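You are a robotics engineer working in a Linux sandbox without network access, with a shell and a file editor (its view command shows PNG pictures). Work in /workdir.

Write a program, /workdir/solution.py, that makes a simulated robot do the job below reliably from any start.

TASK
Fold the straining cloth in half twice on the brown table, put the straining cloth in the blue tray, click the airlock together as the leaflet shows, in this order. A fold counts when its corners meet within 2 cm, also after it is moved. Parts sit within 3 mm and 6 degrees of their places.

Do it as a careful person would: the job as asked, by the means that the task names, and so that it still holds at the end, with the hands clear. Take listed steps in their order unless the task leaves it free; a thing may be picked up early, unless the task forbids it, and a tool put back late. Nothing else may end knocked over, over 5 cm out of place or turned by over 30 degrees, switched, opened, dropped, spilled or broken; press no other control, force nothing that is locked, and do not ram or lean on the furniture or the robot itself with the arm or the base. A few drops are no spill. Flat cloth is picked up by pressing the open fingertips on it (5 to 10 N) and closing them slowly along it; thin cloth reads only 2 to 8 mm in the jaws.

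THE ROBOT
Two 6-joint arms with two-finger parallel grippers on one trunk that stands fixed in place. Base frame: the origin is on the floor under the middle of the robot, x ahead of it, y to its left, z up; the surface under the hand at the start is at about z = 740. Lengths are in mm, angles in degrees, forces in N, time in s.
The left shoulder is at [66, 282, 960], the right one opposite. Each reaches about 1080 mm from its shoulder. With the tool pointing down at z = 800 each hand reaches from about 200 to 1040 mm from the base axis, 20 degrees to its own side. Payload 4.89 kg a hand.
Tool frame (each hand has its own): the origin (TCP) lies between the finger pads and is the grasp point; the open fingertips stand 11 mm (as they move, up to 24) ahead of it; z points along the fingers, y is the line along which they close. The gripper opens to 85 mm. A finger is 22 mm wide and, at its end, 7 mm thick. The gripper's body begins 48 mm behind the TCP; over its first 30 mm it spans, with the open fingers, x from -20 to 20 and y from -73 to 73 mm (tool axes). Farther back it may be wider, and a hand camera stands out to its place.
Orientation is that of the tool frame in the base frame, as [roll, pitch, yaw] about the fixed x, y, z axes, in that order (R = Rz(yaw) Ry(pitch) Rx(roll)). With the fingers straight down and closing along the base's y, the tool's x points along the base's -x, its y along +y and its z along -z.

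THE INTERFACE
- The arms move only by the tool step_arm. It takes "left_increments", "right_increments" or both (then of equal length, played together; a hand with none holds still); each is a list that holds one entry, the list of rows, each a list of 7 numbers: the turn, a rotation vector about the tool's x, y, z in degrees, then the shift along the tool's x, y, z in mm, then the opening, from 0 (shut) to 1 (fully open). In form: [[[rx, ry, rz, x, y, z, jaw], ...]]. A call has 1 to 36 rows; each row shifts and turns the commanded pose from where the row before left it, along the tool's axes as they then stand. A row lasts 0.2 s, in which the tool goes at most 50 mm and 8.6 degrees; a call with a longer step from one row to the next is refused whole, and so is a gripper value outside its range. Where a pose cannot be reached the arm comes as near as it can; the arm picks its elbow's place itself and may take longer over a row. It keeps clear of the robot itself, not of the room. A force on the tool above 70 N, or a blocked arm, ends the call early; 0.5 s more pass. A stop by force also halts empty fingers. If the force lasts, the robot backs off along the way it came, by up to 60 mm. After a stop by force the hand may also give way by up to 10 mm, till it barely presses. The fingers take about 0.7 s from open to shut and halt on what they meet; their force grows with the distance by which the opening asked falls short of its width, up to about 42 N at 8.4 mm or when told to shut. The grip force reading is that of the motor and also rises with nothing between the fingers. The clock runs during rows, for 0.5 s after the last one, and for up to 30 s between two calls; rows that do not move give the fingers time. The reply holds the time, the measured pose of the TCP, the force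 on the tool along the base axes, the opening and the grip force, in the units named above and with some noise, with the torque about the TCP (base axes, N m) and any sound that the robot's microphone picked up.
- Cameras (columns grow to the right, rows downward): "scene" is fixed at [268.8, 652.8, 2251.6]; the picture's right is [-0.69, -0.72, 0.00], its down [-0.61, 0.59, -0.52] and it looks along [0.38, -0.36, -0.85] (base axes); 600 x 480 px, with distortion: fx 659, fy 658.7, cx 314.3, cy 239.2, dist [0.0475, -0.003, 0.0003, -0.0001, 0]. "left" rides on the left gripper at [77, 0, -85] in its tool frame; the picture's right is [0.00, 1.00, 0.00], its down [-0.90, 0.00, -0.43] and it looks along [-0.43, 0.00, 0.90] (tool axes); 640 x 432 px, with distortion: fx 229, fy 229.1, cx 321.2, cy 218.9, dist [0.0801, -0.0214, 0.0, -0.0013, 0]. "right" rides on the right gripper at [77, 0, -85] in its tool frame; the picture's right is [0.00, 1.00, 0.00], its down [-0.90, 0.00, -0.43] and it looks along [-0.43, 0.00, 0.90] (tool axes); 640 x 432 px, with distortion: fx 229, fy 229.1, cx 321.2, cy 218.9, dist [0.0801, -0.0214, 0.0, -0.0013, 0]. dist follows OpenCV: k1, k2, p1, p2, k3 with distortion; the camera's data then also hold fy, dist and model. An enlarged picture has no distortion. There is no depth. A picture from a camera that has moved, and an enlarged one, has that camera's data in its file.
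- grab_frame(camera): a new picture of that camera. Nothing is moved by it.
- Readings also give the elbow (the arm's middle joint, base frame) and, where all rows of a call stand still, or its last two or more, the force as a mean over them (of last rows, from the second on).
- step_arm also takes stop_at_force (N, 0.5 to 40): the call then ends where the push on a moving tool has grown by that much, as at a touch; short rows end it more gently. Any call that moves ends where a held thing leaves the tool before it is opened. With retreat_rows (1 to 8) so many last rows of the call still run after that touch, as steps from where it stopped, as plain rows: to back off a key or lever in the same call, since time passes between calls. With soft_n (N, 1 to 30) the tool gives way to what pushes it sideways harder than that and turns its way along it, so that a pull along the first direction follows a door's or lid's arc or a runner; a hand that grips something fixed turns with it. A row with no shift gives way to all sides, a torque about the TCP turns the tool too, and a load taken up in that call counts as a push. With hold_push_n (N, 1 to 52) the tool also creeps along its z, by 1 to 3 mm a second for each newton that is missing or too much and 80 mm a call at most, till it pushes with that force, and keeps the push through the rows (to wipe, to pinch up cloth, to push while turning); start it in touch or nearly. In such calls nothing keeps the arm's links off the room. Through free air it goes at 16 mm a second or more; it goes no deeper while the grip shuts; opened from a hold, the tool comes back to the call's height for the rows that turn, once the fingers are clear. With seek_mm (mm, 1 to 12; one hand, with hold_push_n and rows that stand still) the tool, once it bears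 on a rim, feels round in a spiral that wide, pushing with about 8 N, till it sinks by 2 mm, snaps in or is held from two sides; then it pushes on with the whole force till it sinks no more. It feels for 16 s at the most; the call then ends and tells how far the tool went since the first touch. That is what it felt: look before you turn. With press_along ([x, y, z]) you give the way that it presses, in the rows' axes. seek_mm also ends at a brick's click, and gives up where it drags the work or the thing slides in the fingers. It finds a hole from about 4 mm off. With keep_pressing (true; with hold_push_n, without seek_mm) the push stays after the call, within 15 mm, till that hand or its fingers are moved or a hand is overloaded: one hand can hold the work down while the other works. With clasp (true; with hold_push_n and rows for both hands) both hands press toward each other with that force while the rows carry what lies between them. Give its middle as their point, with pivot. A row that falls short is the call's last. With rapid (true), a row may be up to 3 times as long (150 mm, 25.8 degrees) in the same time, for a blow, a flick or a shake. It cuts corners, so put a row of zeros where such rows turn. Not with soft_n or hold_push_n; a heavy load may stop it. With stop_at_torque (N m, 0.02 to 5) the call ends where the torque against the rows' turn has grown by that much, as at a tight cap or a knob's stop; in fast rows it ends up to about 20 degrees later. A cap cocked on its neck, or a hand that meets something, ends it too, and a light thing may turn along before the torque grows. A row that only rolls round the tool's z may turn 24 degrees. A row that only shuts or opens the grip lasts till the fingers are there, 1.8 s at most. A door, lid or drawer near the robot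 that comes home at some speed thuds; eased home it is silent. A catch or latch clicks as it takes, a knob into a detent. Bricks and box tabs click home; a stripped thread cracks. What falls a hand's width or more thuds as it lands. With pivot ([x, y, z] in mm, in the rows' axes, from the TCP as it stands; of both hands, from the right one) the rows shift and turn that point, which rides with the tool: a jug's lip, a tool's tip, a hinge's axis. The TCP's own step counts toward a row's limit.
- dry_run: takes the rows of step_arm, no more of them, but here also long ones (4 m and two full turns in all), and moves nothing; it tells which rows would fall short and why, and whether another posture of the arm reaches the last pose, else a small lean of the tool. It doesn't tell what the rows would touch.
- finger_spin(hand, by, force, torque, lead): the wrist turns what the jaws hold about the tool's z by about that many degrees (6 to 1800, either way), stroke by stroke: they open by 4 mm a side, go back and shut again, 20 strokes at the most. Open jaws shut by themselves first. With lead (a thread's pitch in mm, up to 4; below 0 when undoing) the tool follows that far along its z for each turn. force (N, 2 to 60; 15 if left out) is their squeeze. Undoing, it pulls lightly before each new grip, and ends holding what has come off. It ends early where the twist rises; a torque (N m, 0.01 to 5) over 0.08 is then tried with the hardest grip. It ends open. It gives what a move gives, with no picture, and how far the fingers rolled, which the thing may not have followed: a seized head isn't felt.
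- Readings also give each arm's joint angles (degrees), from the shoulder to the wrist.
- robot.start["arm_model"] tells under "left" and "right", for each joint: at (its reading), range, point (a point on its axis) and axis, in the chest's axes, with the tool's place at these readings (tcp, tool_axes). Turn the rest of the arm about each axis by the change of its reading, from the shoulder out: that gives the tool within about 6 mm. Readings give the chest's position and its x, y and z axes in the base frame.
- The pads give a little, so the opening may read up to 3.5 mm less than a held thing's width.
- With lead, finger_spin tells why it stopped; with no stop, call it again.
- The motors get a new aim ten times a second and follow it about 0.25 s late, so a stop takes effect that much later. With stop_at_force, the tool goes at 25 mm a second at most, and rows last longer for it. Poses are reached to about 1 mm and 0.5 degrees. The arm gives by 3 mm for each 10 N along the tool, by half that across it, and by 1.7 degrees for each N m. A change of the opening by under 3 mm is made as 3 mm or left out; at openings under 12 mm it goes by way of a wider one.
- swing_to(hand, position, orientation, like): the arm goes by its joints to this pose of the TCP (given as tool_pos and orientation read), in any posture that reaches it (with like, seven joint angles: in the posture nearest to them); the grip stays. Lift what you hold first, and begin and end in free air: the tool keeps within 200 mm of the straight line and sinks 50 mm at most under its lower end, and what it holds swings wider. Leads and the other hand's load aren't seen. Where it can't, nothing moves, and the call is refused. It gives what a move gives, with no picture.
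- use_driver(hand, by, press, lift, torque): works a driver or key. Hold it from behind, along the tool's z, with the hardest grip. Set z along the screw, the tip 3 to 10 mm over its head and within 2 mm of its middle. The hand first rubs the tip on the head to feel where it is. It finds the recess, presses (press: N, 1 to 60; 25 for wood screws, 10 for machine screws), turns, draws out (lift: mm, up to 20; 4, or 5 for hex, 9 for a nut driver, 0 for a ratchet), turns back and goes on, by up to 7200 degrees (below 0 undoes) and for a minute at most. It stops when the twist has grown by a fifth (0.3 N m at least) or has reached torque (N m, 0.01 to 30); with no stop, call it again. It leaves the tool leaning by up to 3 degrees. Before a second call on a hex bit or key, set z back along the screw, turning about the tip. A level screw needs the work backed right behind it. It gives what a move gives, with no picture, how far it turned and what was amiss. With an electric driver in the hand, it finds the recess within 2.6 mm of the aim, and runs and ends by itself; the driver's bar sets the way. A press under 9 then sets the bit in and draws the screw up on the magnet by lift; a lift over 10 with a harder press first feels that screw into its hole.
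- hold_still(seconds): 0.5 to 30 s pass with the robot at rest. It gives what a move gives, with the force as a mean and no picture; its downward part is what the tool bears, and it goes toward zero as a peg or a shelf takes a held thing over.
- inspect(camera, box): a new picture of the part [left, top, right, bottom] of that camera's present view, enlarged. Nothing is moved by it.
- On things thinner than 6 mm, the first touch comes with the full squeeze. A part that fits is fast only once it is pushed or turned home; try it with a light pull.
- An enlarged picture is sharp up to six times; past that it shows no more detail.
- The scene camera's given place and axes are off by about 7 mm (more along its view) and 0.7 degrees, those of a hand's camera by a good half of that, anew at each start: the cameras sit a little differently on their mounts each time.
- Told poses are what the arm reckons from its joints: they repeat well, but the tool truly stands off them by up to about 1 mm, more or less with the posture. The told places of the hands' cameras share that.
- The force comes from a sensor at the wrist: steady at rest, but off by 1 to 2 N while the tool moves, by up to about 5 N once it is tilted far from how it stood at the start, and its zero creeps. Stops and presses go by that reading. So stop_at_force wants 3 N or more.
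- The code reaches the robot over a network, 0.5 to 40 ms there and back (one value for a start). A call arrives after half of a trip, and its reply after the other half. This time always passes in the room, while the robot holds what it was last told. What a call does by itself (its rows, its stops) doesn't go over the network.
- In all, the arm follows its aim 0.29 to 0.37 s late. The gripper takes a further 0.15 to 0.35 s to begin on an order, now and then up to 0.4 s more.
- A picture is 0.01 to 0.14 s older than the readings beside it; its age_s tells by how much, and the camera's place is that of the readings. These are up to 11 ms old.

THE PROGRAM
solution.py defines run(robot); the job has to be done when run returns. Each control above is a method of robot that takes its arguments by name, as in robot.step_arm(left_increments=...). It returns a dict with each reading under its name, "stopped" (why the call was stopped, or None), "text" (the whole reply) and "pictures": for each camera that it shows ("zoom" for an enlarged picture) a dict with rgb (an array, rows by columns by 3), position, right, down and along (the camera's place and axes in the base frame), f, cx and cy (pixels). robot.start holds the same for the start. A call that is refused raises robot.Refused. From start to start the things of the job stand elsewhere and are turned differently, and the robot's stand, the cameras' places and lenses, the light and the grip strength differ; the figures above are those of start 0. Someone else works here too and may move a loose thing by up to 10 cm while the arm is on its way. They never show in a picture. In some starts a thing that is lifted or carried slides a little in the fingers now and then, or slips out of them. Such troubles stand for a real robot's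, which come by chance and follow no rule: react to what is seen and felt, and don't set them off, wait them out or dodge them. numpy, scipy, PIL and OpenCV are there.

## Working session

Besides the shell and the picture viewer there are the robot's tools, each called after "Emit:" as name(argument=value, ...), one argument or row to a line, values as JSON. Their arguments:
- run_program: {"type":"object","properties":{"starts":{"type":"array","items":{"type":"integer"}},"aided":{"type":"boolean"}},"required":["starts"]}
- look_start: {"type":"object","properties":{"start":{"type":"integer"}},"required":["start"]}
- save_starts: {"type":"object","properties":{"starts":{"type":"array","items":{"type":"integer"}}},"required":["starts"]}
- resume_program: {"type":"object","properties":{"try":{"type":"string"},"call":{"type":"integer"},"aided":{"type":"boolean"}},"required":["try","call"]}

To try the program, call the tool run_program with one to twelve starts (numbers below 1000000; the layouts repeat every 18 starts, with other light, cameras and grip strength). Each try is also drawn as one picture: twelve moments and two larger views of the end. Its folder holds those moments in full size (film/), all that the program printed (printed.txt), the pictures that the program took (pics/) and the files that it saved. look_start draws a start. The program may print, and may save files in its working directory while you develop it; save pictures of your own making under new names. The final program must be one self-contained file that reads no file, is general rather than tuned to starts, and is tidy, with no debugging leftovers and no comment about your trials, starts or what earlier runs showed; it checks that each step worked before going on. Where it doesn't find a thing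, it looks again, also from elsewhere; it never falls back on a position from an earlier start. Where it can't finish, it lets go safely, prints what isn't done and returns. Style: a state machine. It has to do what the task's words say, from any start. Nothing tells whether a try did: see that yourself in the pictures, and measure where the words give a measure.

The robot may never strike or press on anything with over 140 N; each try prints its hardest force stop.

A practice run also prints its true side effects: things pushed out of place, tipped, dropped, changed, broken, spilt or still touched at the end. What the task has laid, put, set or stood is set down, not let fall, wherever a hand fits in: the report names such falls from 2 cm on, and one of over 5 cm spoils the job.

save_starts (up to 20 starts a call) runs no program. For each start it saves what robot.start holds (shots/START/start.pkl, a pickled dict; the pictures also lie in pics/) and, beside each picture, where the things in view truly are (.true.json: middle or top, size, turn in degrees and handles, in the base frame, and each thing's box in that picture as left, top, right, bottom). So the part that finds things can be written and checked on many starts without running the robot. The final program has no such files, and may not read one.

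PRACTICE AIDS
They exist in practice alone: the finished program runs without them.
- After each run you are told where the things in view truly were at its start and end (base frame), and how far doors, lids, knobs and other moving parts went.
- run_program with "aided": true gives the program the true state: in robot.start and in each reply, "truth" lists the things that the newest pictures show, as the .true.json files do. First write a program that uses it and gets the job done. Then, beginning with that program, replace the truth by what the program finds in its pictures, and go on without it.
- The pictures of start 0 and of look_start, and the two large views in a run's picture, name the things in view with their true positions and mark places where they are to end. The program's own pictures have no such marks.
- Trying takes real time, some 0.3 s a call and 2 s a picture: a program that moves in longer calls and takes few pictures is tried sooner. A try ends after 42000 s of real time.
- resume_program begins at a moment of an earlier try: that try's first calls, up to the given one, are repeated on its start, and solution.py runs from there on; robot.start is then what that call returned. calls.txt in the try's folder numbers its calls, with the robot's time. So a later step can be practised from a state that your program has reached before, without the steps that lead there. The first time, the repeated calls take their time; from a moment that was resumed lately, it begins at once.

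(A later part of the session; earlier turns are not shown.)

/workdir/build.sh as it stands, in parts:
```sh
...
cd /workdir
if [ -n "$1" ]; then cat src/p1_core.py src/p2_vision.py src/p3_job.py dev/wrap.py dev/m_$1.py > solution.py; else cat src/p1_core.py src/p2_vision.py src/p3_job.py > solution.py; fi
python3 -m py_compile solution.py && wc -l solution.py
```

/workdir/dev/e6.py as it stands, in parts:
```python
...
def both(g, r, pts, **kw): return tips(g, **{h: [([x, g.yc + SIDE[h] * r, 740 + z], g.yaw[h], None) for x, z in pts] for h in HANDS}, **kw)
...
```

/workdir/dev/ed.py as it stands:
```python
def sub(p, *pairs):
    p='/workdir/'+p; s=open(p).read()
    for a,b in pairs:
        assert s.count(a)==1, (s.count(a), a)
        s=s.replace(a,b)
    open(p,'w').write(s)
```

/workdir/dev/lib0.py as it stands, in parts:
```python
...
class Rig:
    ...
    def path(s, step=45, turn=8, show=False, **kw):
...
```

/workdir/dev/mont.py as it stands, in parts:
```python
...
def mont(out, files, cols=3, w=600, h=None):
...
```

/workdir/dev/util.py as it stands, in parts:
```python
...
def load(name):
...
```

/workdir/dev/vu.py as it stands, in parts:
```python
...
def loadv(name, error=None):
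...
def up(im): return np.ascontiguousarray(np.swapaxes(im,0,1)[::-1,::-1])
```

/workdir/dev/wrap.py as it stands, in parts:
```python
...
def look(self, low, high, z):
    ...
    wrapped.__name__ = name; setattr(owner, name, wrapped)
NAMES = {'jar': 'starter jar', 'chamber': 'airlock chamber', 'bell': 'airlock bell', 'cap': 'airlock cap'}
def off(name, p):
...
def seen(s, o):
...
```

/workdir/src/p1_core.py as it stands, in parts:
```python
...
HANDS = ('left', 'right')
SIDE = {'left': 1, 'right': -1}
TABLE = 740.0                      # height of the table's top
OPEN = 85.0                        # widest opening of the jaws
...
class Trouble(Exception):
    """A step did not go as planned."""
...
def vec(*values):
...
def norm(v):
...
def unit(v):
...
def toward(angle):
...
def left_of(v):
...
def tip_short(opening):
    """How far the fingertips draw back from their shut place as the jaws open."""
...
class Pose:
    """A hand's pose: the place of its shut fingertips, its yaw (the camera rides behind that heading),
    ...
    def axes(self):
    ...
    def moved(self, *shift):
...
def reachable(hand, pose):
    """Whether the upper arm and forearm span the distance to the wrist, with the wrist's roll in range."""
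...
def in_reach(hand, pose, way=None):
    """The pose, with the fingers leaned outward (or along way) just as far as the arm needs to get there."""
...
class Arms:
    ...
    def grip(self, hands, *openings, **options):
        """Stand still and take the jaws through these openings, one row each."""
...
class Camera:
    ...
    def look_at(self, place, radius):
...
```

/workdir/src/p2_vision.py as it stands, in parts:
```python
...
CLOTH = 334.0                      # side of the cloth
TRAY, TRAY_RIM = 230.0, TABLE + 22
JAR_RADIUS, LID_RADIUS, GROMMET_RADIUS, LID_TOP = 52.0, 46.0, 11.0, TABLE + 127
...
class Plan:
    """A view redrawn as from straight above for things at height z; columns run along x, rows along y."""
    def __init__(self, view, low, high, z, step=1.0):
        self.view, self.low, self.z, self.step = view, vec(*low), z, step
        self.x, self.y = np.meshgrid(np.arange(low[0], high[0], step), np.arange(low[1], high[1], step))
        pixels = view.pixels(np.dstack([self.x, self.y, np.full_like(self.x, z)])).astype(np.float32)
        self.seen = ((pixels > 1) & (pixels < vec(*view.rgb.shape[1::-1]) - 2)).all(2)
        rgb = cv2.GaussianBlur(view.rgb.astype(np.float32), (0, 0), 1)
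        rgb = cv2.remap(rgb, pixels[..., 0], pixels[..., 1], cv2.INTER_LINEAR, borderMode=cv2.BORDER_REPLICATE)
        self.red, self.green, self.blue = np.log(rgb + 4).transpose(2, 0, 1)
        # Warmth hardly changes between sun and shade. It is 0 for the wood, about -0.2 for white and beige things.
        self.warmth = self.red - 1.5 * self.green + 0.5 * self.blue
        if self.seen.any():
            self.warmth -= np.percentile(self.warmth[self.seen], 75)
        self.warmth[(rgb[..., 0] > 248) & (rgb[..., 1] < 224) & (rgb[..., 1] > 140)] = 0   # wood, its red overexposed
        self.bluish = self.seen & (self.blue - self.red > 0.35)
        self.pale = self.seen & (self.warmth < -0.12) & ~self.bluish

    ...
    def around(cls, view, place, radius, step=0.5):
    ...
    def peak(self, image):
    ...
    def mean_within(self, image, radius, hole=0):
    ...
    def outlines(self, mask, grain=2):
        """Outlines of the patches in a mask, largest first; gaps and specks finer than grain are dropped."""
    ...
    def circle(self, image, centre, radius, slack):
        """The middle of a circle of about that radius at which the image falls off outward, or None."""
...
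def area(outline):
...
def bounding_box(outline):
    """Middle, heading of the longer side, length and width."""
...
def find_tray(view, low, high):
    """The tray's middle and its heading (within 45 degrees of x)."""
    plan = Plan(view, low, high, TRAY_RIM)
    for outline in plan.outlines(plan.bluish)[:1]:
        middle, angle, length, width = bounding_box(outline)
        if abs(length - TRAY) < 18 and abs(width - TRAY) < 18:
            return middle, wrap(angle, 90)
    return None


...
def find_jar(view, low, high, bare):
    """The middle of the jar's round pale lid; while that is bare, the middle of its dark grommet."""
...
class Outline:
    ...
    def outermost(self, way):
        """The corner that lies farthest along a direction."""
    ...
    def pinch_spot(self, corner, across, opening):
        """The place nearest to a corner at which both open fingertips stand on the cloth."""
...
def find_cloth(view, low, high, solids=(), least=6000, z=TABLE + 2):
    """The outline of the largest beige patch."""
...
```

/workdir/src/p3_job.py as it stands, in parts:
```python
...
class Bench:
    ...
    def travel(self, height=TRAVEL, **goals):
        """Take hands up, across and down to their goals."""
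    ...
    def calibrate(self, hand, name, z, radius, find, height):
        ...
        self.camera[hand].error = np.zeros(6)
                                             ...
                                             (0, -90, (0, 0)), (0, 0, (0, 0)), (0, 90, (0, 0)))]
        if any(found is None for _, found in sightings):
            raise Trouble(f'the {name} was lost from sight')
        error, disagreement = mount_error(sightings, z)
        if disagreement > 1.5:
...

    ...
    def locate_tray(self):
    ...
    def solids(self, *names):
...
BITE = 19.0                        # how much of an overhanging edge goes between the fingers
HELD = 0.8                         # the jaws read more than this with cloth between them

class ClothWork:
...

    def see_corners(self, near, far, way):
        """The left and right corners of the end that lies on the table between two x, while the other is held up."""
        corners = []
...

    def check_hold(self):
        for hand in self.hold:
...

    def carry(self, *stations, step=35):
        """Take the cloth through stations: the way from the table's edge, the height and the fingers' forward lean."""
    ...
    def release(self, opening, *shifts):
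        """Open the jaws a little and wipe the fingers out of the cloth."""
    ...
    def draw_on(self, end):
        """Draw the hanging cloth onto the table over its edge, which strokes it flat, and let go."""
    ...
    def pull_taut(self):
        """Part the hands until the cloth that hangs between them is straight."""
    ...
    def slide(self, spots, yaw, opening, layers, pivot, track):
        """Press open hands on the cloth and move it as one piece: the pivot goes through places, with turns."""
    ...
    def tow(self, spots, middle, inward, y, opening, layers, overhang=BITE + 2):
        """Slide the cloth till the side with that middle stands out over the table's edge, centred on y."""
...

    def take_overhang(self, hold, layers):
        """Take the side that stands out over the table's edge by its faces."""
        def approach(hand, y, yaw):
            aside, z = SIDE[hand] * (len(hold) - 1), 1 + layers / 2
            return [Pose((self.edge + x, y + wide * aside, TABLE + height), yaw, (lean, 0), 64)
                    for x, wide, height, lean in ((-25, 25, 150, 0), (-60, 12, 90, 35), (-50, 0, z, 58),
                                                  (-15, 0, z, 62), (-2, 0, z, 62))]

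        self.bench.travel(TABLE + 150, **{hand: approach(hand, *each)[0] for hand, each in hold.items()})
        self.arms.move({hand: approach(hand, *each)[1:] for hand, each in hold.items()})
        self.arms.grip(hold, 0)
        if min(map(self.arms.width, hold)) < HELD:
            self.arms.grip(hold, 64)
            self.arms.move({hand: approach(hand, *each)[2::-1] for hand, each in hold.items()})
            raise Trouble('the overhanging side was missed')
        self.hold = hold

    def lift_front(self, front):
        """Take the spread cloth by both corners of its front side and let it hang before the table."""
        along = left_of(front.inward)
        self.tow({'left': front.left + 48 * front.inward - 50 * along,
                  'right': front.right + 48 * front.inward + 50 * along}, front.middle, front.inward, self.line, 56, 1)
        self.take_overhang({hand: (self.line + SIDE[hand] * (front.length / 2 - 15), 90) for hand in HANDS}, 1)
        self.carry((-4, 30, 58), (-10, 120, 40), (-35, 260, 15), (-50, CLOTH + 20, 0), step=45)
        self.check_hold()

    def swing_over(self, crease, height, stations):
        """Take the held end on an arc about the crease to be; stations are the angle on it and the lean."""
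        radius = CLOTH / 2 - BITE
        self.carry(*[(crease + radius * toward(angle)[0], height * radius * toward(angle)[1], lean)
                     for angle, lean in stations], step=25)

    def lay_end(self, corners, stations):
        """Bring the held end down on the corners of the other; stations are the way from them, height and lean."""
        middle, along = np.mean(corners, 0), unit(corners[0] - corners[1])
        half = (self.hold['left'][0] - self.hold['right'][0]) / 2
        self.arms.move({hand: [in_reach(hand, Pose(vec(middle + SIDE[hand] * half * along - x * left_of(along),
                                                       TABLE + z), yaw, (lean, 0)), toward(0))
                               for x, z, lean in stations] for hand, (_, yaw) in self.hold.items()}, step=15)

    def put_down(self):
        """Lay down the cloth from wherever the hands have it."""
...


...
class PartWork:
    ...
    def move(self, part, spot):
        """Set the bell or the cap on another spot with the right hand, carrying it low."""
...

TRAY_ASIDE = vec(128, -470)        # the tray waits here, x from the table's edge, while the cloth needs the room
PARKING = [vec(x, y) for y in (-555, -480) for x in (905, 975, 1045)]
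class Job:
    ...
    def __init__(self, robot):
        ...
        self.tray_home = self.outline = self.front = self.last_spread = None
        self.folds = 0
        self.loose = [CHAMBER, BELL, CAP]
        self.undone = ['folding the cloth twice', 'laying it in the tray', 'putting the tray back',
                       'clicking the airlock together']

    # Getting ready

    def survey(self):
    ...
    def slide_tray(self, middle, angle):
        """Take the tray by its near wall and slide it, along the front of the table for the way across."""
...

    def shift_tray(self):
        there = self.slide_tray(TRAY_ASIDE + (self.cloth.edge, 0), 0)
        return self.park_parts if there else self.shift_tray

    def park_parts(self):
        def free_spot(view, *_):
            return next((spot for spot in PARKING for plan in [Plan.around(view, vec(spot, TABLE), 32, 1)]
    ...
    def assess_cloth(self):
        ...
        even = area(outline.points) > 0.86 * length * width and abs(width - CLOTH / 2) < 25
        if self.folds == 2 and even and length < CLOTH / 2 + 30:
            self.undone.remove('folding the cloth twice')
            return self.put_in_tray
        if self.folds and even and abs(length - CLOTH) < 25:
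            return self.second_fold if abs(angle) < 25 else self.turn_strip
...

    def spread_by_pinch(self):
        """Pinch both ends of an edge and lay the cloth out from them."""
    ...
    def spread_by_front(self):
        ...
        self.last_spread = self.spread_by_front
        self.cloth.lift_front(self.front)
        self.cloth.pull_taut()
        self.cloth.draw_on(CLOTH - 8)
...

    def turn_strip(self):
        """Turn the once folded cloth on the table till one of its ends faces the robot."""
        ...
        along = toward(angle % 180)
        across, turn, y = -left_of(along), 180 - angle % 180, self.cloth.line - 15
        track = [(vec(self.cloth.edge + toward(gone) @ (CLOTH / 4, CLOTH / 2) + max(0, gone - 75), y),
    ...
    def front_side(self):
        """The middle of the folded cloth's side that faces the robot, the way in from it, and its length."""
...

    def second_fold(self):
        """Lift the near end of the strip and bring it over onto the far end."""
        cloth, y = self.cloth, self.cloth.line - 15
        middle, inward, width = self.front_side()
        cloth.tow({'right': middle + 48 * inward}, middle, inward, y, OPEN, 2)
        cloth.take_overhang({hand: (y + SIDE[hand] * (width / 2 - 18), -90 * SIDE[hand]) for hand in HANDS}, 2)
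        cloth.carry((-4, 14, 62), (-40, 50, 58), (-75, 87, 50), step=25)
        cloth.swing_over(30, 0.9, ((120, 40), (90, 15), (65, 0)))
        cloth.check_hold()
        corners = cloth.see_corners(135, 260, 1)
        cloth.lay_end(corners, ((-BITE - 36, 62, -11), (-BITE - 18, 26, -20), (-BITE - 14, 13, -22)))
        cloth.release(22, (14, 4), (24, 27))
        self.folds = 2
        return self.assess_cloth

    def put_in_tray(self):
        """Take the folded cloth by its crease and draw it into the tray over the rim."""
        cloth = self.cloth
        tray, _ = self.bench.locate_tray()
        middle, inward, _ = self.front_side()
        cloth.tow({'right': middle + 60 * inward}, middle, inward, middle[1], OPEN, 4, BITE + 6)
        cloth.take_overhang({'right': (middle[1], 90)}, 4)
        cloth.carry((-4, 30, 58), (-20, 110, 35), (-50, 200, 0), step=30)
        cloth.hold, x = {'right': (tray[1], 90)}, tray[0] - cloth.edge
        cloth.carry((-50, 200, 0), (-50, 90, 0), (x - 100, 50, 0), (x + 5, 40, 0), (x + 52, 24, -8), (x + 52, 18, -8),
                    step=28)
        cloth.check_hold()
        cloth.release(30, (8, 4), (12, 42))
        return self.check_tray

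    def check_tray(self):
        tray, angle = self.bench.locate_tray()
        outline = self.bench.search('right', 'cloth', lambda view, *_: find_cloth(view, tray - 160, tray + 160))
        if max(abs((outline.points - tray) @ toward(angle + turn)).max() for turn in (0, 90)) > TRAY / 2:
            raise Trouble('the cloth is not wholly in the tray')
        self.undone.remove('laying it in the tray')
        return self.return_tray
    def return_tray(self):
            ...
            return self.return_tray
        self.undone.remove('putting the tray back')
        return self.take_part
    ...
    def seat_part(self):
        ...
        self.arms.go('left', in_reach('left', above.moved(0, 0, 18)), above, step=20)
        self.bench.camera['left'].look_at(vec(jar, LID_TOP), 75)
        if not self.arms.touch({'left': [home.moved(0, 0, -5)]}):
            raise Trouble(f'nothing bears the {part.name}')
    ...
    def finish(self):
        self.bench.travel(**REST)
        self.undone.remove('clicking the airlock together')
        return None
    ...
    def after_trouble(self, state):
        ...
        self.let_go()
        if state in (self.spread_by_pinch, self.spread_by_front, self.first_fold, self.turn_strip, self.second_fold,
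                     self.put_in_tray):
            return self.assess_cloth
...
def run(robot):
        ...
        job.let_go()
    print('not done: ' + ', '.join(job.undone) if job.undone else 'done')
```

View /workdir/dev/m.png

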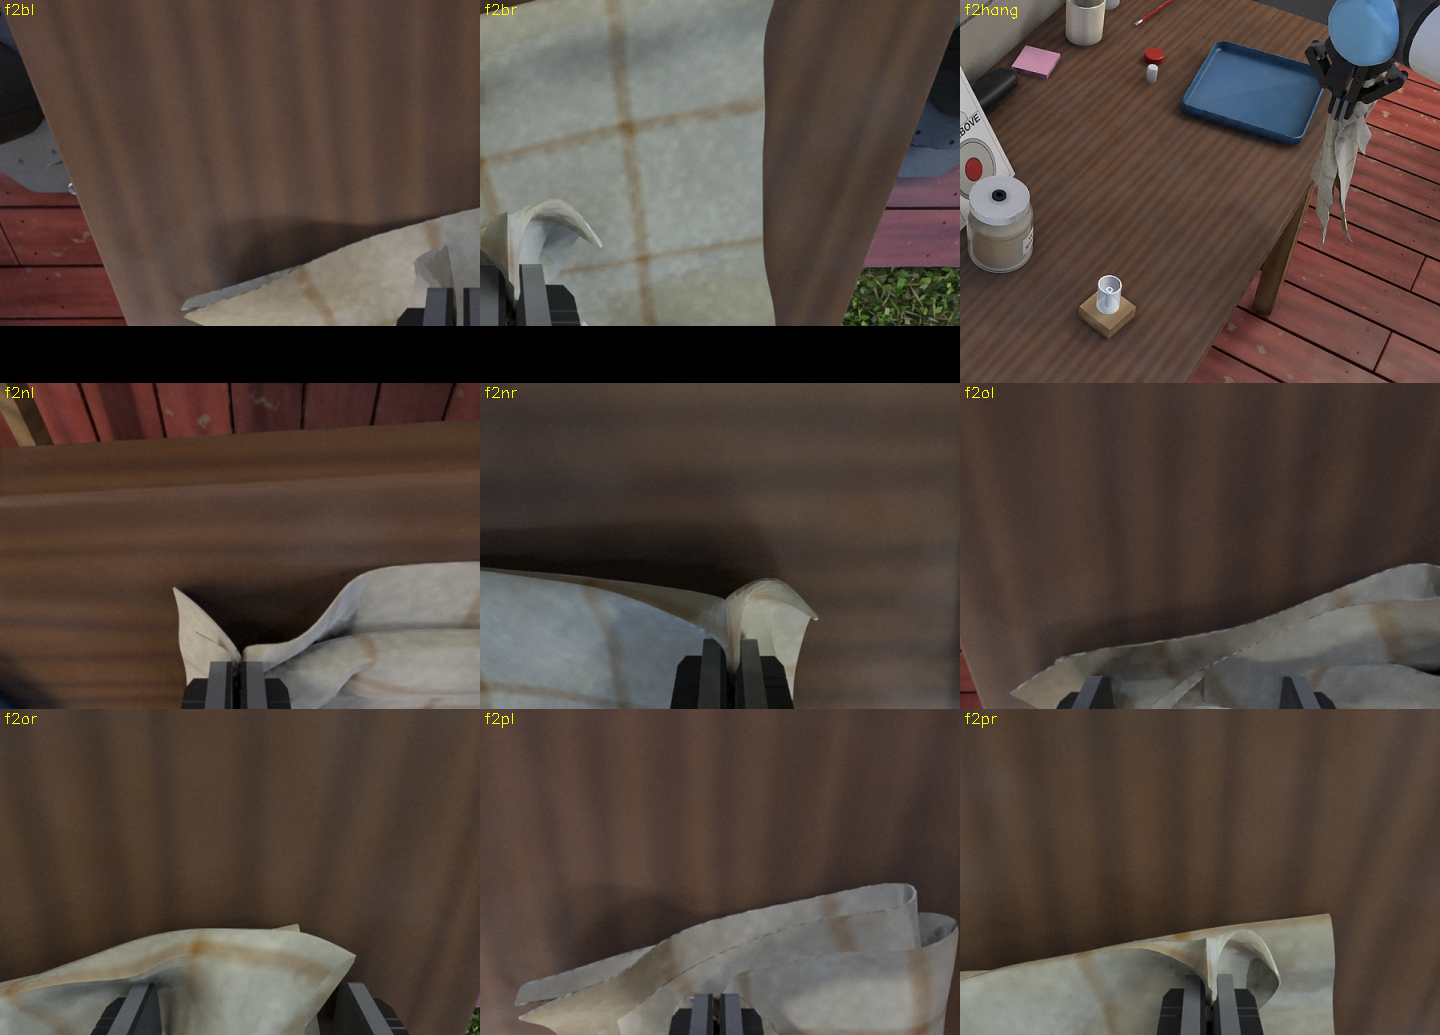

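```bash
cd /workdir && python3 - <<'EOF'
import sys; sys.path.insert(0,'/workdir/dev')
from vu import *
for y in (-170,-204,-244,-280):
    out=[]
    for x,z in ((860,905),(820,905),(795,900),(760,860),(700,800),(657,758),(545,930)):
        out.append(next((l for l in range(0,80,2) if reachable('left',Pose((x,y,z),-90,(l,0)))),None))
    print(y,out)
EOF
sed -n 1,68p dev/mock.py | cut -c1-220; grep -h "would meet\|out of reach" runs/015_*/log.txt | cut -c1-160 | sort | uniq -c | sort -rn | head
```

```text
-170 [30, 20, 16, 6, 0, 0, 0]
-204 [38, 28, 22, 12, 0, 0, 0]
-244 [None, 38, 32, 22, 6, 0, 0]
-280 [None, None, 44, 32, 14, 4, 0]
"""kinematic stand-in for the robot: only to catch coding errors and reach problems"""
import sys; sys.path.insert(0,'/workdir/dev')
import numpy as np, cv2, pickle, json, os
from ik import Arm
from lib0 import rpy, Rot, stretch, project
class Refused(Exception): pass
class Mock:
    Refused = Refused
    def __init__(s, start=2, corners=None):
        s.start = pickle.load(open(f'/workdir/shots/{start}/start.pkl','rb'))
        s.things = {}
        for c in ('scene','left','right'):
            for t in json.load(open(f'/workdir/shots/{start}/pics/000_{c}.true.json'))['things']: s.things[t['name']] = t
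        c = s.things['straining cloth']; c['own_corners'] = corners or [[615,165,741],[935,165,741],[935,-165,741],[615,-165,741]]; c['lies_open'] = 1.0
        s.start['truth'] = list(s.things.values())
        s.p = {h: np.array(s.start[h+'_tool_pos']) for h in ('left','right')}; s.R = {h: rpy(s.start[h+'_orientation']) for h in s.p}; s.w = {h: 85. for h in s.p}; s.t = 0
        s.mount = {}; s.arm = {h: Arm(s.start, h) for h in s.p}
        for h in s.p:
            pic = s.start['pictures'][h]
            s.mount[h] = {k: s.R[h].T @ (pic[k] - (s.p[h] if k == 'position' else 0)) for k in ('position','right','down','along')}
    def reply(s, pics={}, stopped=None):
        d = dict(stopped=stopped, text='', time_s=round(s.t,1), pictures=pics, truth=list(s.things.values()))
        for h in s.p:
            d.update({h+'_tool_pos': np.round(s.p[h],1).tolist(), h+'_orientation': np.round(Rot.from_matrix(s.R[h]).as_euler('xyz',degrees=True),1).tolist(), h+'_contact_force':[0,0,0], h+'_torque':[0,0,0], h+'_width': 
        return d
    def step_arm(s, left_increments=None, right_increments=None, **kw):
        n = set(); warned = set()
        for h, inc in (('left',left_increments),('right',right_increments)):
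            if inc is None: continue
            rows = inc[0]; n.add(len(rows)); assert 1 <= len(rows) <= 36, len(rows)
            json.dumps(rows)
            for k, r in enumerate(rows):
                if kw.get('stop_at_force') and k >= 4 and len(rows) > 5: break
                assert np.linalg.norm(r[:3]) <= 8.6 or (abs(r[0])+abs(r[1]) < 1e-6 and abs(r[2]) <= 24), r
                assert np.linalg.norm(r[3:6]) <= 50 and 0 <= r[6] <= 1, r
                s.p[h] = s.p[h] + s.R[h] @ r[3:6]; s.R[h] = s.R[h] @ Rot.from_rotvec(r[:3],degrees=True).as_matrix(); s.w[h] = r[6]*85
                a = s.arm[h]; e = a.solve(s.p[h], s.R[h])
                if e > 2 and h not in warned: warned.add(h); print('  !! short', h, f't={s.t:.0f}', np.round(s.p[h]), round(e), np.round(a.q))
        assert len(n) == 1
        s.t += 0.2*n.pop()+0.5
        return s.reply()
    def pretend(s, name):
        c = s.things['straining cloth']
        if name.startswith('f1'): c['own_corners'] = [[635,160,741],[635,162,742],[635,-160,742],[635,-162,741]]; s.shape = [[635,160,741],[795,160,741],[795,-160,741],[635,-160,741]]
        if name.startswith('ro'): c['own_corners'] = [[612,-80,741],[613,-81,742],[945,-80,742],[945,-81,741]]; s.shape = [[612,80,741],[945,80,741],[945,-80,741],[612,-80,741]]
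        if name.startswith('f2'): c['own_corners'] = [[635,80,741]]*4; s.shape = [[635,80,741],[795,80,741],[795,-80,741],[635,-80,741]]
    shape = None
    def dry_run(s, **kw): json.dumps(kw); return {'text': 'every row is in reach'}
    def hold_still(s, seconds): s.t += seconds; return s.reply()
    def cam(s, h):
        pic = dict(s.start['pictures'][h])
        if h != 'scene': pic.update({k: s.R[h] @ v + (s.p[h] if k == 'position' else 0) for k, v in s.mount[h].items()})
        return pic
    def draw(s, pic, shape):
        im = np.full((*shape,3), (95,69,48), np.uint8)
        cv2.fillPoly(im, [np.clip(project({**pic,'dist':None}, s.shape or s.things['straining cloth']['own_corners']),-5000,5000).astype(np.int32)], (200,189,166))
        pic['rgb'] = im; return pic
    def grab_frame(s, camera): pic = s.cam(camera); return s.reply({camera: s.draw(pic, pic['rgb'].shape[:2])})
    def inspect(s, camera, box):
        pic = s.cam(camera); H, W = pic['rgb'].shape[:2]
        assert 0 <= box[0] < box[2] <= W and 0 <= box[1] < box[3] <= H, box
        k = min(640/(box[2]-box[0]), 640/(box[3]-box[1]))
        pic = {**{a: pic[a] for a in ('position','right','down','along')}, 'f': pic['f']*k, 'cx': (pic['cx']-box[0])*k, 'cy': (pic['cy']-box[1])*k}
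        return s.reply({'zoom': s.draw(pic, (int((box[3]-box[1])*k), int((box[2]-box[0])*k)))})
if __name__ == '__main__':
    for st in map(int, sys.argv[1:]):
        d = f'/tmp/mock/x_start{st}'; os.makedirs(d, exist_ok=True); os.chdir(d)
        ns = {'__name__':'solution'}; exec(compile(open('/workdir/solution.py').read(),'solution.py','exec'), ns); ns['run'](Mock(st % 18))
```

```bash
cd /workdir && python3 - <<'EOF'
import sys; sys.path.insert(0,'/workdir/dev')
from v2 import *
ims=[]
for s in (274,280,286):
    for k in (2,3):
        f=sorted(glob.glob(f'/workdir/runs/015_start{s}/*_survey_l.png'))[k-1]
        im=cv2.imread(f); cv2.putText(im,f.split('start')[-1][:22],(4,24),0,0.8,(0,255,255),2); ims.append(im)
        v=loadv(f); r=json.load(open(f[:-4]+'.json'))['region']; print(s,k,r,find_jar(v,vec(*r[0]),vec(*r[1]),True), v.T.get('starter jar',{}).get('centre'), v.position.round())
mont('/workdir/dev/m.png',ims,6,250)
EOF
for s in 270 271 273 275 277 278 279 283 284; do grep -E "disagr|calibrate" runs/015_start$s/log.txt | cut -c1-60 | tr '\n' ' '; grep -m1 "locate jar" runs/015_start$s/log.txt | cut -c1-50; done
```

```text
274 2 [[865.3, 210.0], [1005.3, 350.0]] None [933.0, 280.0, 804.0] [ 807.  170. 1158.]
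274 3 [[865.3, 210.0], [1005.3, 350.0]] [929.13590625 280.05057327] [933.0, 280.0, 804.0] [ 821.  298. 1210.]
280 2 [[884.5, 185.7], [1024.5, 325.7]] None [947.0, 258.0, 804.0] [ 814.  154. 1153.]
280 3 [[884.5, 185.7], [1024.5, 325.7]] [949.11204617 255.34214356] [947.0, 258.0, 804.0] [ 821.  280. 1212.]
286 2 [[875.6, 191.6], [1015.6, 331.6]] None [946.0, 267.0, 804.0] [ 805.  159. 1153.]
286 3 [[875.6, 191.6], [1015.6, 331.6]] [943.4693047  261.71095386] [946.0, 267.0, 804.0] [ 820.  283. 1211.]
  disagreement 0.13   calibrate [-0.94, -1.26, -2.28, -0.22, 0.31, -0.33] t26 l(   disagreement 0.13   calibrate [2.89, 1.19, -2.44, -0.17, 0.12, -0.3] t61 l(639   locate jar [918.0, 266.3] off [-1.0, 0.3] t30 l(
  disagreement 0.10   calibrate [2.63, 1.05, -0.24, 0.18, -0.01, -0.08] t24 l(88   disagreement 0.16   calibrate [1.52, 3.57, 3.06, 0.14, 0.3, -0.15] t59 l(640,3   locate jar [868.2, 297.1] off [1.2, 0.1] t29 l(9
  disagreement 0.12   calibrate [3.39, -2.41, -0.78, -0.12, -0.01, -0.32] t25 l(   disagreement 0.31   calibrate [1.82, 2.56, -5.93, -0.04, 0.15, -0.25] t59 l(64   locate jar [933.7, 194.3] off [-0.3, -0.7] t29 l
  disagreement 0.17   calibrate [3.05, 2.07, -6.48, -0.35, -0.15, -0.18] t25 l(8   disagreement 0.14   calibrate [0.97, 4.06, 1.55, 0.2, -0.23, -0.22] t59 l(640,   locate jar [855.5, 264.7] off [-0.5, -0.3] t30 l
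  disagreement 0.20   calibrate [0.86, -2.14, -6.25, -0.13, -0.23, -0.39] t25 l(   disagreement 0.16   calibrate [-3.29, 3.46, 2.14, -0.14, -0.32, -0.39] t59 l(6   locate jar [854.9, 267.2] off [-0.1, 0.2] t29 l(
  disagreement 0.15   calibrate [1.63, 2.01, 2.36, 0.03, -0.28, -0.12] t27 l(905   disagreement 0.13   calibrate [-7.29, 2.68, 3.95, -0.37, -0.26, -0.2] t61 l(64   locate jar [891.6, 162.4] off [-0.4, -0.6] t31 l
  disagreement 0.22   calibrate [0.09, -1.35, -7.84, -0.63, 0.03, -0.34] t25 l(7   disagreement 0.22   calibrate [1.31, -2.93, -0.09, 0.14, 0.06, -0.59] t59 l(64   locate jar [732.0, 147.8] off [1.0, 0.8] t30 l(8
  disagreement 0.23   calibrate [-0.53, -0.01, -2.09, -0.12, -0.18, -0.01] t25 l   disagreement 0.40   calibrate [-3.08, -1.05, 9.65, -0.1, 0.01, -0.12] t58 l(63   locate jar [897.5, 301.7] off [-1.5, -1.3] t29 l
  disagreement 0.17   calibrate [0.02, 3.07, 1.1, -0.25, 0.14, -0.24] t26 l(918,   disagreement 0.29   calibrate [-2.25, -0.71, -2.85, 0.14, 0.4, -0.02] t60 l(64   locate jar [903.9, 182.8] off [0.9, 0.8] t30 l(9
```

View /workdir/dev/m.png

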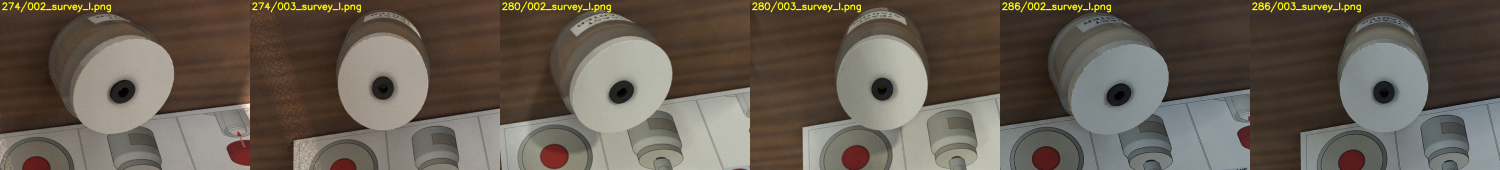

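```bash
cd /workdir && python3 - <<'EOF'
import sys; sys.path.insert(0,'/workdir/dev')
from v2 import *
for s,k in ((274,2),(280,2),(286,2),(274,3),(283,2)):
    f=sorted(glob.glob(f'/workdir/runs/015_start{s}/*_survey_l.png'))[k-1]
    v=loadv(f); r=json.load(open(f[:-4]+'.json'))['region']
    plan = Plan(v, vec(*r[0]),vec(*r[1]), LID_TOP)
    plain = plan.pale & (abs(plan.blue - cv2.medianBlur(plan.blue, 5)) < 0.1)
    face = plan.mean_within(plain, LID_RADIUS - 4, 26)
    spot = plan.mean_within(plan.red, 18, 12) - plan.mean_within(plan.red, 11)
    rim = np.clip(plan.mean_within(plan.blue, LID_RADIUS - 1, LID_RADIUS - 6) - plan.mean_within(plan.blue, LID_RADIUS + 6, LID_RADIUS + 1), 0, 1)
    score = np.where(face > 0.8, rim + 0.5 * np.clip(spot, 0, 1), 0)
    g=plan.peak(np.where(score > score.max() - 0.3, spot, 0))
    close = Plan.around(v, vec(g, LID_TOP), LID_RADIUS + 12)
    print(s,k,face.max().round(2),spot.max().round(2),rim.max().round(2),score.max().round(2),g, close.circle(-close.red, g, GROMMET_RADIUS, 4), 'warmth pct', np.percentile(plan.warmth,[5,25,50,75,95]).round(2))
EOF
```

```text
274 2 0.0 1.62 0.67 0.0 [931.3 284. ] [931.10662769 283.89467155] warmth pct [-0.09 -0.07 -0.06  0.    0.11]
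280 2 0.0 1.62 0.61 0.0 [949.5 258.7] [949.01085974 258.37718862] warmth pct [-0.1  -0.08 -0.07  0.    0.1 ]
286 2 0.0 1.7 0.62 0.0 [943.6 262.6] [943.56227267 262.67429686] warmth pct [-0.07 -0.05 -0.04  0.    0.13]
274 3 1.0 1.44 0.9 1.4 [929.3 280. ] [929.13590625 280.05057327] warmth pct [-0.17 -0.15 -0.14  0.    0.04]
283 2 1.0 1.63 0.79 1.29 [895.4 300.4] [895.68627709 300.58044557] warmth pct [-0.16 -0.15 -0.14  0.    0.03]
```

```bash
cd /workdir && cp -r src dev/src_015 && python3 - <<'EOF'
import sys; sys.path.insert(0,'/workdir/dev')
from ed import sub
sub('src/p2_vision.py',
("""        if self.seen.any():
            self.warmth -= np.percentile(self.warmth[self.seen], 75)
""","""        brownish = self.seen & (self.red - self.blue > 0.25)
        if brownish.any():
            self.warmth -= np.percentile(self.warmth[brownish], 75)
"""),
("""    for outline in plan.outlines(plan.bluish)[:1]:
        middle, angle, length, width = bounding_box(outline)
        if abs(length - TRAY) < 18 and abs(width - TRAY) < 18:
""","""    patches = plan.outlines(plan.bluish)
    for count in range(1, min(len(patches), 3) + 1):   # the cloth may cut the blue into several patches
        middle, angle, length, width = bounding_box(np.vstack(patches[:count]))
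        if abs(length - TRAY) < 18 and abs(width - TRAY) < 18:
"""))
s=open('src/p3_job.py').read()
def between(a,b,new):
    global s
    i=s.index(a); j=s.index(b,i); s=s[:i]+new+s[j:]
between("        if any(found is None for _, found in sightings):","        error, disagreement","""        sightings = [sighting for sighting in sightings if sighting[1] is not None]
        if len(sightings) < 4:
            raise Trouble(f'the {name} was lost from sight')
""")
between("    def see_corners(","    def check_hold",'''    def see_corners(self):
        """The left and right corners of the end that lies near the table's edge, while the other is held up."""
        corners = []
        for hand, (y, _) in self.hold.items():
            low, high = (self.edge + 2, y - 80), (self.edge + 95, y + 70)
            view = self.bench.camera[hand].look(low, high, TABLE)
            outline = find_cloth(view, low, high, self.bench.solids('jar', 'chamber'), least=600)
            if not outline:
                raise Trouble("the cloth's lower end is not to be seen")
            corners.append(outline.outermost(vec(-1, SIDE[hand])))
        return corners

''')
between("    def take_overhang(","    def put_down",'''    def take_overhang(self, hold, layers):
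        """Scoop up the side that droops over the table's edge with the lower fingers, and take it by its faces."""
        def lower_tip_at(y, yaw, x, z, jaw, lean=62):
            pose = Pose((self.edge + x, y, TABLE + z), yaw, (lean, 0), jaw)
            return pose.moved(*(jaw / 2 * np.insert(toward(lean), 1, 0) + tip_short(jaw) * pose.axes[:, 2]))

        def approach(hand, y, yaw):
            return [Pose((self.edge - 25, y + 25 * SIDE[hand], TABLE + 150), yaw, jaw=64),
                    Pose((self.edge - 60, y + 12 * SIDE[hand], TABLE + 90), yaw, (35, 0), 64),
                    lower_tip_at(y, yaw, -68, -27, 64, 58), lower_tip_at(y, yaw, -30, -27, 64)]

        def scoop(y, yaw):
            stations = ((-14, -27, 64), (-4, -26, 64), (-8, -14, 54), (-9, -4, 42), (-4, -1, 28))
            return [lower_tip_at(y, yaw, *station) for station in stations] + [
                Pose((self.edge - 3, y, TABLE + 2 + layers / 2), yaw, (62, 0), 14)]

        ways = {hand: approach(hand, *each) for hand, each in hold.items()}
        self.bench.travel(TABLE + 150, **{hand: way[0] for hand, way in ways.items()})
        self.arms.move({hand: way[1:] for hand, way in ways.items()})
        self.arms.move({hand: scoop(*each) for hand, each in hold.items()}, step=4)
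        self.arms.grip(hold, 0)
        if not all(HELD < self.arms.width(hand) < 5 + layers for hand in hold):
            self.arms.grip(hold, 64)
            self.arms.move({hand: way[::-1] for hand, way in ways.items()})
            raise Trouble('the overhanging side was not taken flat')
        self.hold = hold

    def take_front(self, middle, inward, width, layers, y):
        """Tow the cloth to the table's edge and take both ends of the side that faces the robot."""
        if width > 0.75 * CLOTH:
            spots = {hand: middle + 48 * inward + SIDE[hand] * (width / 2 - 50) * left_of(inward) for hand in HANDS}
            self.tow(spots, middle, inward, y, 56, layers)
            self.take_overhang({hand: (y + SIDE[hand] * (width / 2 - INSET), 90) for hand in HANDS}, layers)
        else:                      # room for one hand on the cloth; side by side, the cameras have to point apart
            self.tow({'right': middle + 48 * inward}, middle, inward, y, OPEN, layers)
            self.take_overhang({hand: (y + SIDE[hand] * (width / 2 - INSET), -90 * SIDE[hand]) for hand in HANDS}, layers)

    def hang_front(self):
        """Lift the held side till the cloth hangs before the table."""
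        self.carry((-4, 30, 58), (-10, 120, 40), (-35, 260, 15), (-50, CLOTH + 20, 0), step=45)
        self.check_hold()

    def drape(self):
        """Draw the lower half onto the table and bring the held half back over it; gives the lower corners."""
        self.carry((-50, 80, 0), (-5, 32, 0), (165, 35, 0), (CLOTH - BITE, 85, 0))
        crease, radius = 38 + CLOTH / 2, CLOTH / 2 - BITE
        self.carry(*[(crease + radius * toward(angle)[0], 0.85 * radius * toward(angle)[1], lean)
                     for angle, lean in ((65, 0), (90, 5), (115, 15), (135, 25))], step=25)
        self.check_hold()
        return self.see_corners()

    def lay_end(self, middle, inward, stations):
        """Bring the held side down till its middle lies there; stations are the way in from it, height and lean."""
        half = (self.hold['left'][0] - self.hold['right'][0]) / 2
        self.arms.move({hand: [in_reach(hand, Pose(vec(middle + SIDE[hand] * half * left_of(inward) + x * inward,
                                                       TABLE + z), yaw, (lean, 0)), toward(0))
                               for x, z, lean in stations] for hand, (_, yaw) in self.hold.items()}, step=15)

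    def close_fold(self, middle, inward, layers):
        """Lay the held end on the lower one and draw the fingers out from under it."""
        self.lay_end(middle, inward, ((BITE + 20, 50, 42), (BITE + 5, 24, 50), (BITE + 2, 13 + layers, 50)))
        self.release(14 + layers, (-42, 4), (-60, 56))

''')
between("HELD = 0.8","HELD = 0.8","INSET = 16.0                       # how far from a corner the middle of the fingers takes it\n")
between("    def shift_tray(","    def park_parts",'''    def shift_tray(self):
        self.tray_fetched = False
        there = self.slide_tray(TRAY_ASIDE + (self.cloth.edge, 0), 0)
        return self.park_parts if there else self.shift_tray

''')
s=s.replace("        self.folds = 0\n        self.loose","        self.folds, self.tray_fetched = 0, False\n        self.loose")
between("        if self.folds == 2 and even","        if self.folds and even",'''        if outline.points[:, 0].min() < self.cloth.edge - 4:
            return self.push_in
        if self.folds == 2 and even and length < CLOTH / 2 + 30:
            self.undone.discard(FOLDING)
            return self.put_in_tray if self.tray_fetched else self.fetch_tray
        self.undone.add(FOLDING)
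        if self.tray_fetched:
            return self.shift_tray
''')
between("    def spread_by_pinch(","    def spread_by_pinch(",'''    def push_in(self):
        """Slide cloth that stands out over the table's edge back onto it."""
        points = self.outline.points
        front = points[points[:, 0] < self.cloth.edge]
        spot = self.outline.pinch_spot(vec(self.cloth.edge + 30, front[:, 1].mean()), toward(90), OPEN)
        self.cloth.slide({'right': spot}, 0, OPEN, 2 ** self.folds, spot, [(spot + (45, 0), 0)])
        return self.assess_cloth

''')
between("        self.cloth.lift_front(self.front)\n        self.cloth.pull_taut()","    def turn_strip",'''        self.cloth.take_front(self.front.middle, self.front.inward, self.front.length, 1, self.cloth.line)
        self.cloth.hang_front()
        self.cloth.pull_taut()
        self.cloth.draw_on(CLOTH - 8)
        return self.assess_cloth

    def first_fold(self):
        """Take the front side of the spread cloth and fold it onto the opposite one."""
        cloth = self.cloth
        self.last_spread = self.spread_by_front
        cloth.take_front(self.front.middle, self.front.inward, self.front.length, 1, cloth.line)
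        cloth.hang_front()
        left, right = cloth.drape()
        if norm(left - right) < CLOTH - 12:
            raise Trouble('a lower corner of the cloth is turned in')
        cloth.close_fold((left + right) / 2, left_of(unit(right - left)), 1)
        self.folds = 1
        return self.assess_cloth

''')
s=s.replace("180 - angle % 180, self.cloth.line - 15","180 - angle % 180, self.cloth.line")
between("    def second_fold(","    def check_tray",'''    def second_fold(self):
        """Take the near end of the strip and fold it onto the other; the corners are on the right of both."""
        cloth = self.cloth
        middle, inward, width = self.front_side()
        cloth.take_front(middle, inward, width, 2, cloth.line + 20)
        cloth.hang_front()
        left, right = cloth.drape()
        along = unit(left - right)
        cloth.close_fold(right + width / 2 * along, -left_of(along), 2)
        self.folds = 2
        return self.assess_cloth

    def fetch_tray(self):
        """Bring the tray up beside the folded cloth, where both hands reach it."""
        beside = self.outline.points[:, 1].min() - TRAY / 2 - 22
        self.tray_fetched = self.slide_tray(vec(self.cloth.edge + TRAY_ASIDE[0], beside), 0)
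        return self.assess_cloth if self.tray_fetched else self.fetch_tray

    def put_in_tray(self):
        """Take the folded cloth by the side that has its corners and lay it in the tray, crease first."""
        cloth = self.cloth
        middle, inward, width = self.front_side()
        tray, angle = self.bench.locate_tray()
        cloth.take_front(middle, inward, width, 4, middle[1])
        cloth.carry((-4, 30, 58), (25, 110, 45), (80, 185, 38), step=25)
        cloth.check_hold()
        cloth.lay_end(tray - 76 * toward(angle), toward(angle),
                      ((150, 185, 38), (166, 168, 38), (136, 142, 40), (86, 96, 45), (42, 50, 48), (BITE + 5, 28, 50),
                       (BITE + 2, 20, 50)))
        cloth.release(18, (-24, 6), (-55, 50))
        return self.check_tray

''')
s=s.replace("TRAY_ASIDE = vec(","FOLDING, LAYING, TIDYING, CLICKING = STEPS = ('folding the cloth twice', 'laying it in the tray',\n                                              'putting the tray back', 'clicking the airlock together')\nTRAY_ASIDE = vec(",1)
between("        self.undone = [","\n    # Getting ready","        self.undone = set(STEPS)\n")
for a,b in (("remove('laying it in the tray')","discard(LAYING)"),("remove('putting the tray back')","discard(TIDYING)"),("remove('clicking the airlock together')","discard(CLICKING)"),
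  ("', '.join(job.undone) if","', '.join(step for step in STEPS if step in job.undone) if"),
  ("        self.bench.camera['left'].look_at(vec(jar, LID_TOP), 75)\n",""),
  ("""        if state in (self.spread_by_pinch, self.spread_by_front, self.first_fold, self.turn_strip, self.second_fold,
                     self.put_in_tray):""","""        if state in (self.push_in, self.spread_by_pinch, self.spread_by_front, self.first_fold, self.turn_strip,
                     self.second_fold, self.put_in_tray):""")):
    assert a in s,a; s=s.replace(a,b)
open('src/p3_job.py','w').write(s)
EOF
python3 - <<'EOF'
import sys; sys.path.insert(0,'/workdir/dev')
from v2 import *
for f in sorted(glob.glob('/workdir/runs/015_start275/*_check_tray_r.png'))[:3]:
    v=loadv(f); r=json.load(open(f[:-4]+'.json'))['region']; plan=Plan(v,r[0],r[1],TRAY_RIM); P=plan.outlines(plan.bluish)
    print(find_tray(v,*r), [(int(area(p)),np.round(bounding_box(p)[2:])) for p in P[:4]])
for s in (274,280,286):
  for f in sorted(glob.glob(f'/workdir/runs/015_start{s}/*_survey_l.png'))[:6]:
    v=loadv(f); r=json.load(open(f[:-4]+'.json'))['region']; print(np.round(find_jar(v,vec(*r[0]),vec(*r[1]),True),1),end='')
  print()
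EOF
```

```text
None [(4520, array([224.,  32.])), (719, array([171.,   6.])), (279, array([35., 12.])), (147, array([30., 11.]))]
None [(4002, array([249., 133.])), (1765, array([198.,  11.])), (114, array([18., 11.])), (108, array([22.,  7.]))]
None [(11567, array([227., 176.]))]
[935.3 280. ][931.1 283.9][929.1 280.1][934.1 282.3][930.3 279.3][932.3 274.8]
[954.5 255.7][949.  258.4][949.1 255.3][947.  258.6][947.9 256.2][949.9 257.4]
[945.6 261.6][943.6 262.7][943.5 261.7][941.8 268.8][943.8 263. ][949.7 265.1]
```

```bash
cd /workdir && python3 - <<'EOF'
import sys; sys.path.insert(0,'/workdir/dev')
from v2 import *
for run in sorted(glob.glob('/workdir/runs/01[45]_*')):
    fs=sorted(glob.glob(run+'/*_shift_tray_r.png'))[1:2]+sorted(glob.glob(run+'/*_check_tray_r.png'))[:1]
    out=[]
    for f in fs:
        v=loadv(f); r=json.load(open(f[:-4]+'.json'))['region']; plan=Plan(v,r[0],r[1],TRAY_RIM)
        t=v.T['blue tray']['centre']; d=np.maximum(abs(plan.x-t[0]),abs(plan.y-t[1])); rb=plan.red-plan.blue
        br=plan.seen&(rb>0.25); wood=np.median(rb[br&(abs(plan.warmth)<0.05)])
        rim=plan.seen&(d>98)&(d<110)
        out.append(f'wood {wood:.2f} rim {np.percentile(wood-rb[rim],[3,15,50]).round(2)} inner {np.percentile(wood-rb[plan.seen&(d<50)],[5,50,95]).round(2)}')
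    if out: print(run[-3:],*out)
EOF
```

```text
252 wood 0.45 rim [0.81 0.92 1.14] inner [1.04 1.13 1.19]
253 wood 0.43 rim [0.82 0.91 1.07] inner [0.95 1.06 1.12]
255 wood 0.68 rim [0.86 0.94 1.09] inner [0.98 1.08 1.14]
256 wood 0.61 rim [0.86 0.94 1.14] inner [1.04 1.13 1.19]
257 wood 0.50 rim [0.91 0.99 1.13] inner [1.06 1.15 1.21]
259 wood 0.66 rim [0.79 0.89 1.13] inner [0.97 1.08 1.14]
260 wood 0.48 rim [0.88 0.95 1.1 ] inner [1.03 1.13 1.19]
261 wood 0.51 rim [0.91 1.   1.15] inner [1.1  1.18 1.24]
262 wood 0.41 rim [0.78 0.87 1.05] inner [0.95 1.05 1.11]
265 wood 0.45 rim [0.87 0.95 1.14] inner [1.02 1.12 1.18]
266 wood 0.62 rim [0.85 0.91 1.09] inner [0.98 1.09 1.14]
268 wood 0.50 rim [0.9  0.98 1.18] inner [1.05 1.15 1.21]
270 wood 0.65 rim [0.9  0.98 1.14] inner [1.05 1.14 1.2 ]
271 wood 0.52 rim [0.89 0.96 1.12] inner [1.04 1.14 1.19] wood 0.52 rim [0.85 0.91 1.07] inner [0.27 0.38 0.4 ]
273 wood 0.48 rim [0.83 0.91 1.11] inner [1.   1.11 1.17]
275 wood 0.72 rim [0.77 0.89 1.07] inner [0.99 1.08 1.14] wood 0.73 rim [0.67 0.84 1.01] inner [0.24 0.36 0.38]
277 wood 0.59 rim [0.79 0.87 1.07] inner [0.92 1.04 1.11] wood 0.58 rim [0.72 0.85 1.03] inner [0.28 0.39 0.4 ]
278 wood 0.42 rim [0.8  0.88 1.05] inner [0.97 1.07 1.14] wood 0.42 rim [0.77 0.82 1.02] inner [0.23 0.34 0.35]
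279 wood 0.52 rim [0.83 0.92 1.13] inner [1.01 1.11 1.17]
283 wood 0.62 rim [0.75 0.85 1.05] inner [0.91 1.04 1.1 ] wood 0.62 rim [0.75 0.83 1.03] inner [0.24 0.35 0.36]
284 wood 0.46 rim [0.77 0.88 1.08] inner [0.92 1.04 1.1 ] wood 0.47 rim [0.79 0.87 1.05] inner [0.28 0.39 0.45]
```

```bash
cd /workdir && python3 - <<'EOF'
import sys; sys.path.insert(0,'/workdir/dev')
from ed import sub
sub('src/p2_vision.py',
("""        brownish = self.seen & (self.red - self.blue > 0.25)
        if brownish.any():
            self.warmth -= np.percentile(self.warmth[brownish], 75)
""","""        coolness = self.blue - self.red
        brownish = self.seen & (coolness < -0.25)
        if brownish.any():
            self.warmth -= np.percentile(self.warmth[brownish], 75, method='nearest')
            coolness -= np.median(coolness[brownish & (abs(self.warmth) < 0.05)])
"""),
("self.seen & (self.blue - self.red > 0.35)","self.seen & (coolness > 0.8)"))
EOF
cat > dev/t_reg.py <<'EOF'
"""old against new finders on saved looks"""
import sys; sys.path.insert(0,'/workdir/dev')
import vu, glob, json, numpy as np
old={}
for p in ('p1_core','p2_vision'): exec(open(f'/workdir/dev/src_015/{p}.py').read(),old)
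new=vars(vu); n=0
for run in sorted(glob.glob('/workdir/runs/'+sys.argv[1])):
  for f in sorted(glob.glob(run+'/*_[lr].png')):
    v=vu.loadv(f); r=json.load(open(f[:-4]+'.json'))['region']; lo,hi=map(np.array,r); st=f.split('/')[-1][4:-4]; size=hi[0]-lo[0]
    tests=[]
    if 'tray' in st and size>500: tests=[('find_tray',())]
    elif st=='assess_cloth_r': tests=[('find_cloth',())]
    elif st.endswith('_l') and size in(140,150) and st[:4] in('surv','seat'): tests=[('find_jar',(st[:4]=='surv',))]
    elif st[:4] in('park','hand','take','surv') and abs(size-100)<1: tests=[('find_cap',()),('find_bell',())]
    for name,a in tests:
        o=[ns[name](v,lo,hi,*a) for ns in (old,new)]; n+=1
        o=[None if x is None else np.array([x.cover*100]) if name=='find_cloth' else x[0] if name=='find_tray' else x for x in o]
        if (o[0] is None)!=(o[1] is None) or (o[0] is not None and abs(o[0]-o[1]).max()>1.0): print(f.split('start')[-1],name,[None if x is None else x.round(1) for x in o])
print(n)
EOF
python3 dev/t_reg.py '01[45]_*' 2>&1 | tail -40
```

```text
274/032_survey_l.png find_jar [None, array([931.3, 283.9])]
274/038_survey_l.png find_jar [None, array([931.4, 284. ])]
274/044_survey_l.png find_jar [None, array([931.3, 284.1])]
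274/050_survey_l.png find_jar [None, array([931.2, 283.9])]
275/018_shift_tray_r.png find_tray [array([ 721. , -469.5]), array([ 721.6, -464.4])]
275/034_put_in_tray_r.png find_tray [array([ 720.5, -467.5]), array([ 721. , -464.7])]
275/036_check_tray_r.png find_tray [None, array([ 721.4, -464.4])]
275/037_check_tray_r.png find_tray [None, array([ 720.4, -460.2])]
275/039_check_tray_r.png find_tray [None, array([ 721.2, -464.5])]
275/040_check_tray_r.png find_tray [None, array([ 720.1, -459.8])]
275/042_check_tray_r.png find_tray [None, array([ 720.4, -464.6])]
275/043_check_tray_r.png find_tray [None, array([ 720.5, -459.9])]
275/045_check_tray_r.png find_tray [None, array([ 721.9, -464.1])]
275/046_check_tray_r.png find_tray [None, array([ 720.7, -459.8])]
275/048_check_tray_r.png find_tray [None, array([ 720.6, -464.6])]
275/049_check_tray_r.png find_tray [array([ 725.2, -459.5]), array([ 720.4, -459.8])]
275/050_check_tray_r.png find_tray [None, array([ 721.9, -464.5])]
275/051_check_tray_r.png find_tray [None, array([ 721.9, -464.9])]
275/052_check_tray_r.png find_tray [None, array([ 720.4, -459.7])]
275/054_check_tray_r.png find_tray [None, array([ 720.9, -464.5])]
275/055_check_tray_r.png find_tray [None, array([ 719.9, -459.8])]
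275/057_check_tray_r.png find_tray [None, array([ 720.7, -464.7])]
275/058_check_tray_r.png find_tray [None, array([ 720.8, -459.5])]
275/060_check_tray_r.png find_tray [None, array([ 722. , -464.6])]
275/061_check_tray_r.png find_tray [None, array([ 720.3, -459.7])]
280/002_survey_l.png find_jar [None, array([949. , 258.4])]
280/008_survey_l.png find_jar [None, array([948.9, 258.5])]
280/014_survey_l.png find_jar [None, array([949.3, 258.3])]
280/020_survey_l.png find_jar [None, array([949.1, 258.4])]
280/038_survey_l.png find_jar [None, array([949.4, 258.7])]
286/002_survey_l.png find_jar [None, array([943.6, 262.7])]
286/008_survey_l.png find_jar [None, array([943.5, 262.6])]
286/014_survey_l.png find_jar [None, array([943.3, 262.5])]
286/020_survey_l.png find_jar [None, array([943.5, 262.5])]
286/026_survey_l.png find_jar [None, array([943.7, 262.7])]
286/032_survey_l.png find_jar [None, array([943.4, 262.5])]
286/038_survey_l.png find_jar [None, array([943.7, 262.6])]
286/044_survey_l.png find_jar [None, array([943.6, 262.5])]
286/050_survey_l.png find_jar [None, array([943.6, 262.6])]
1014
```

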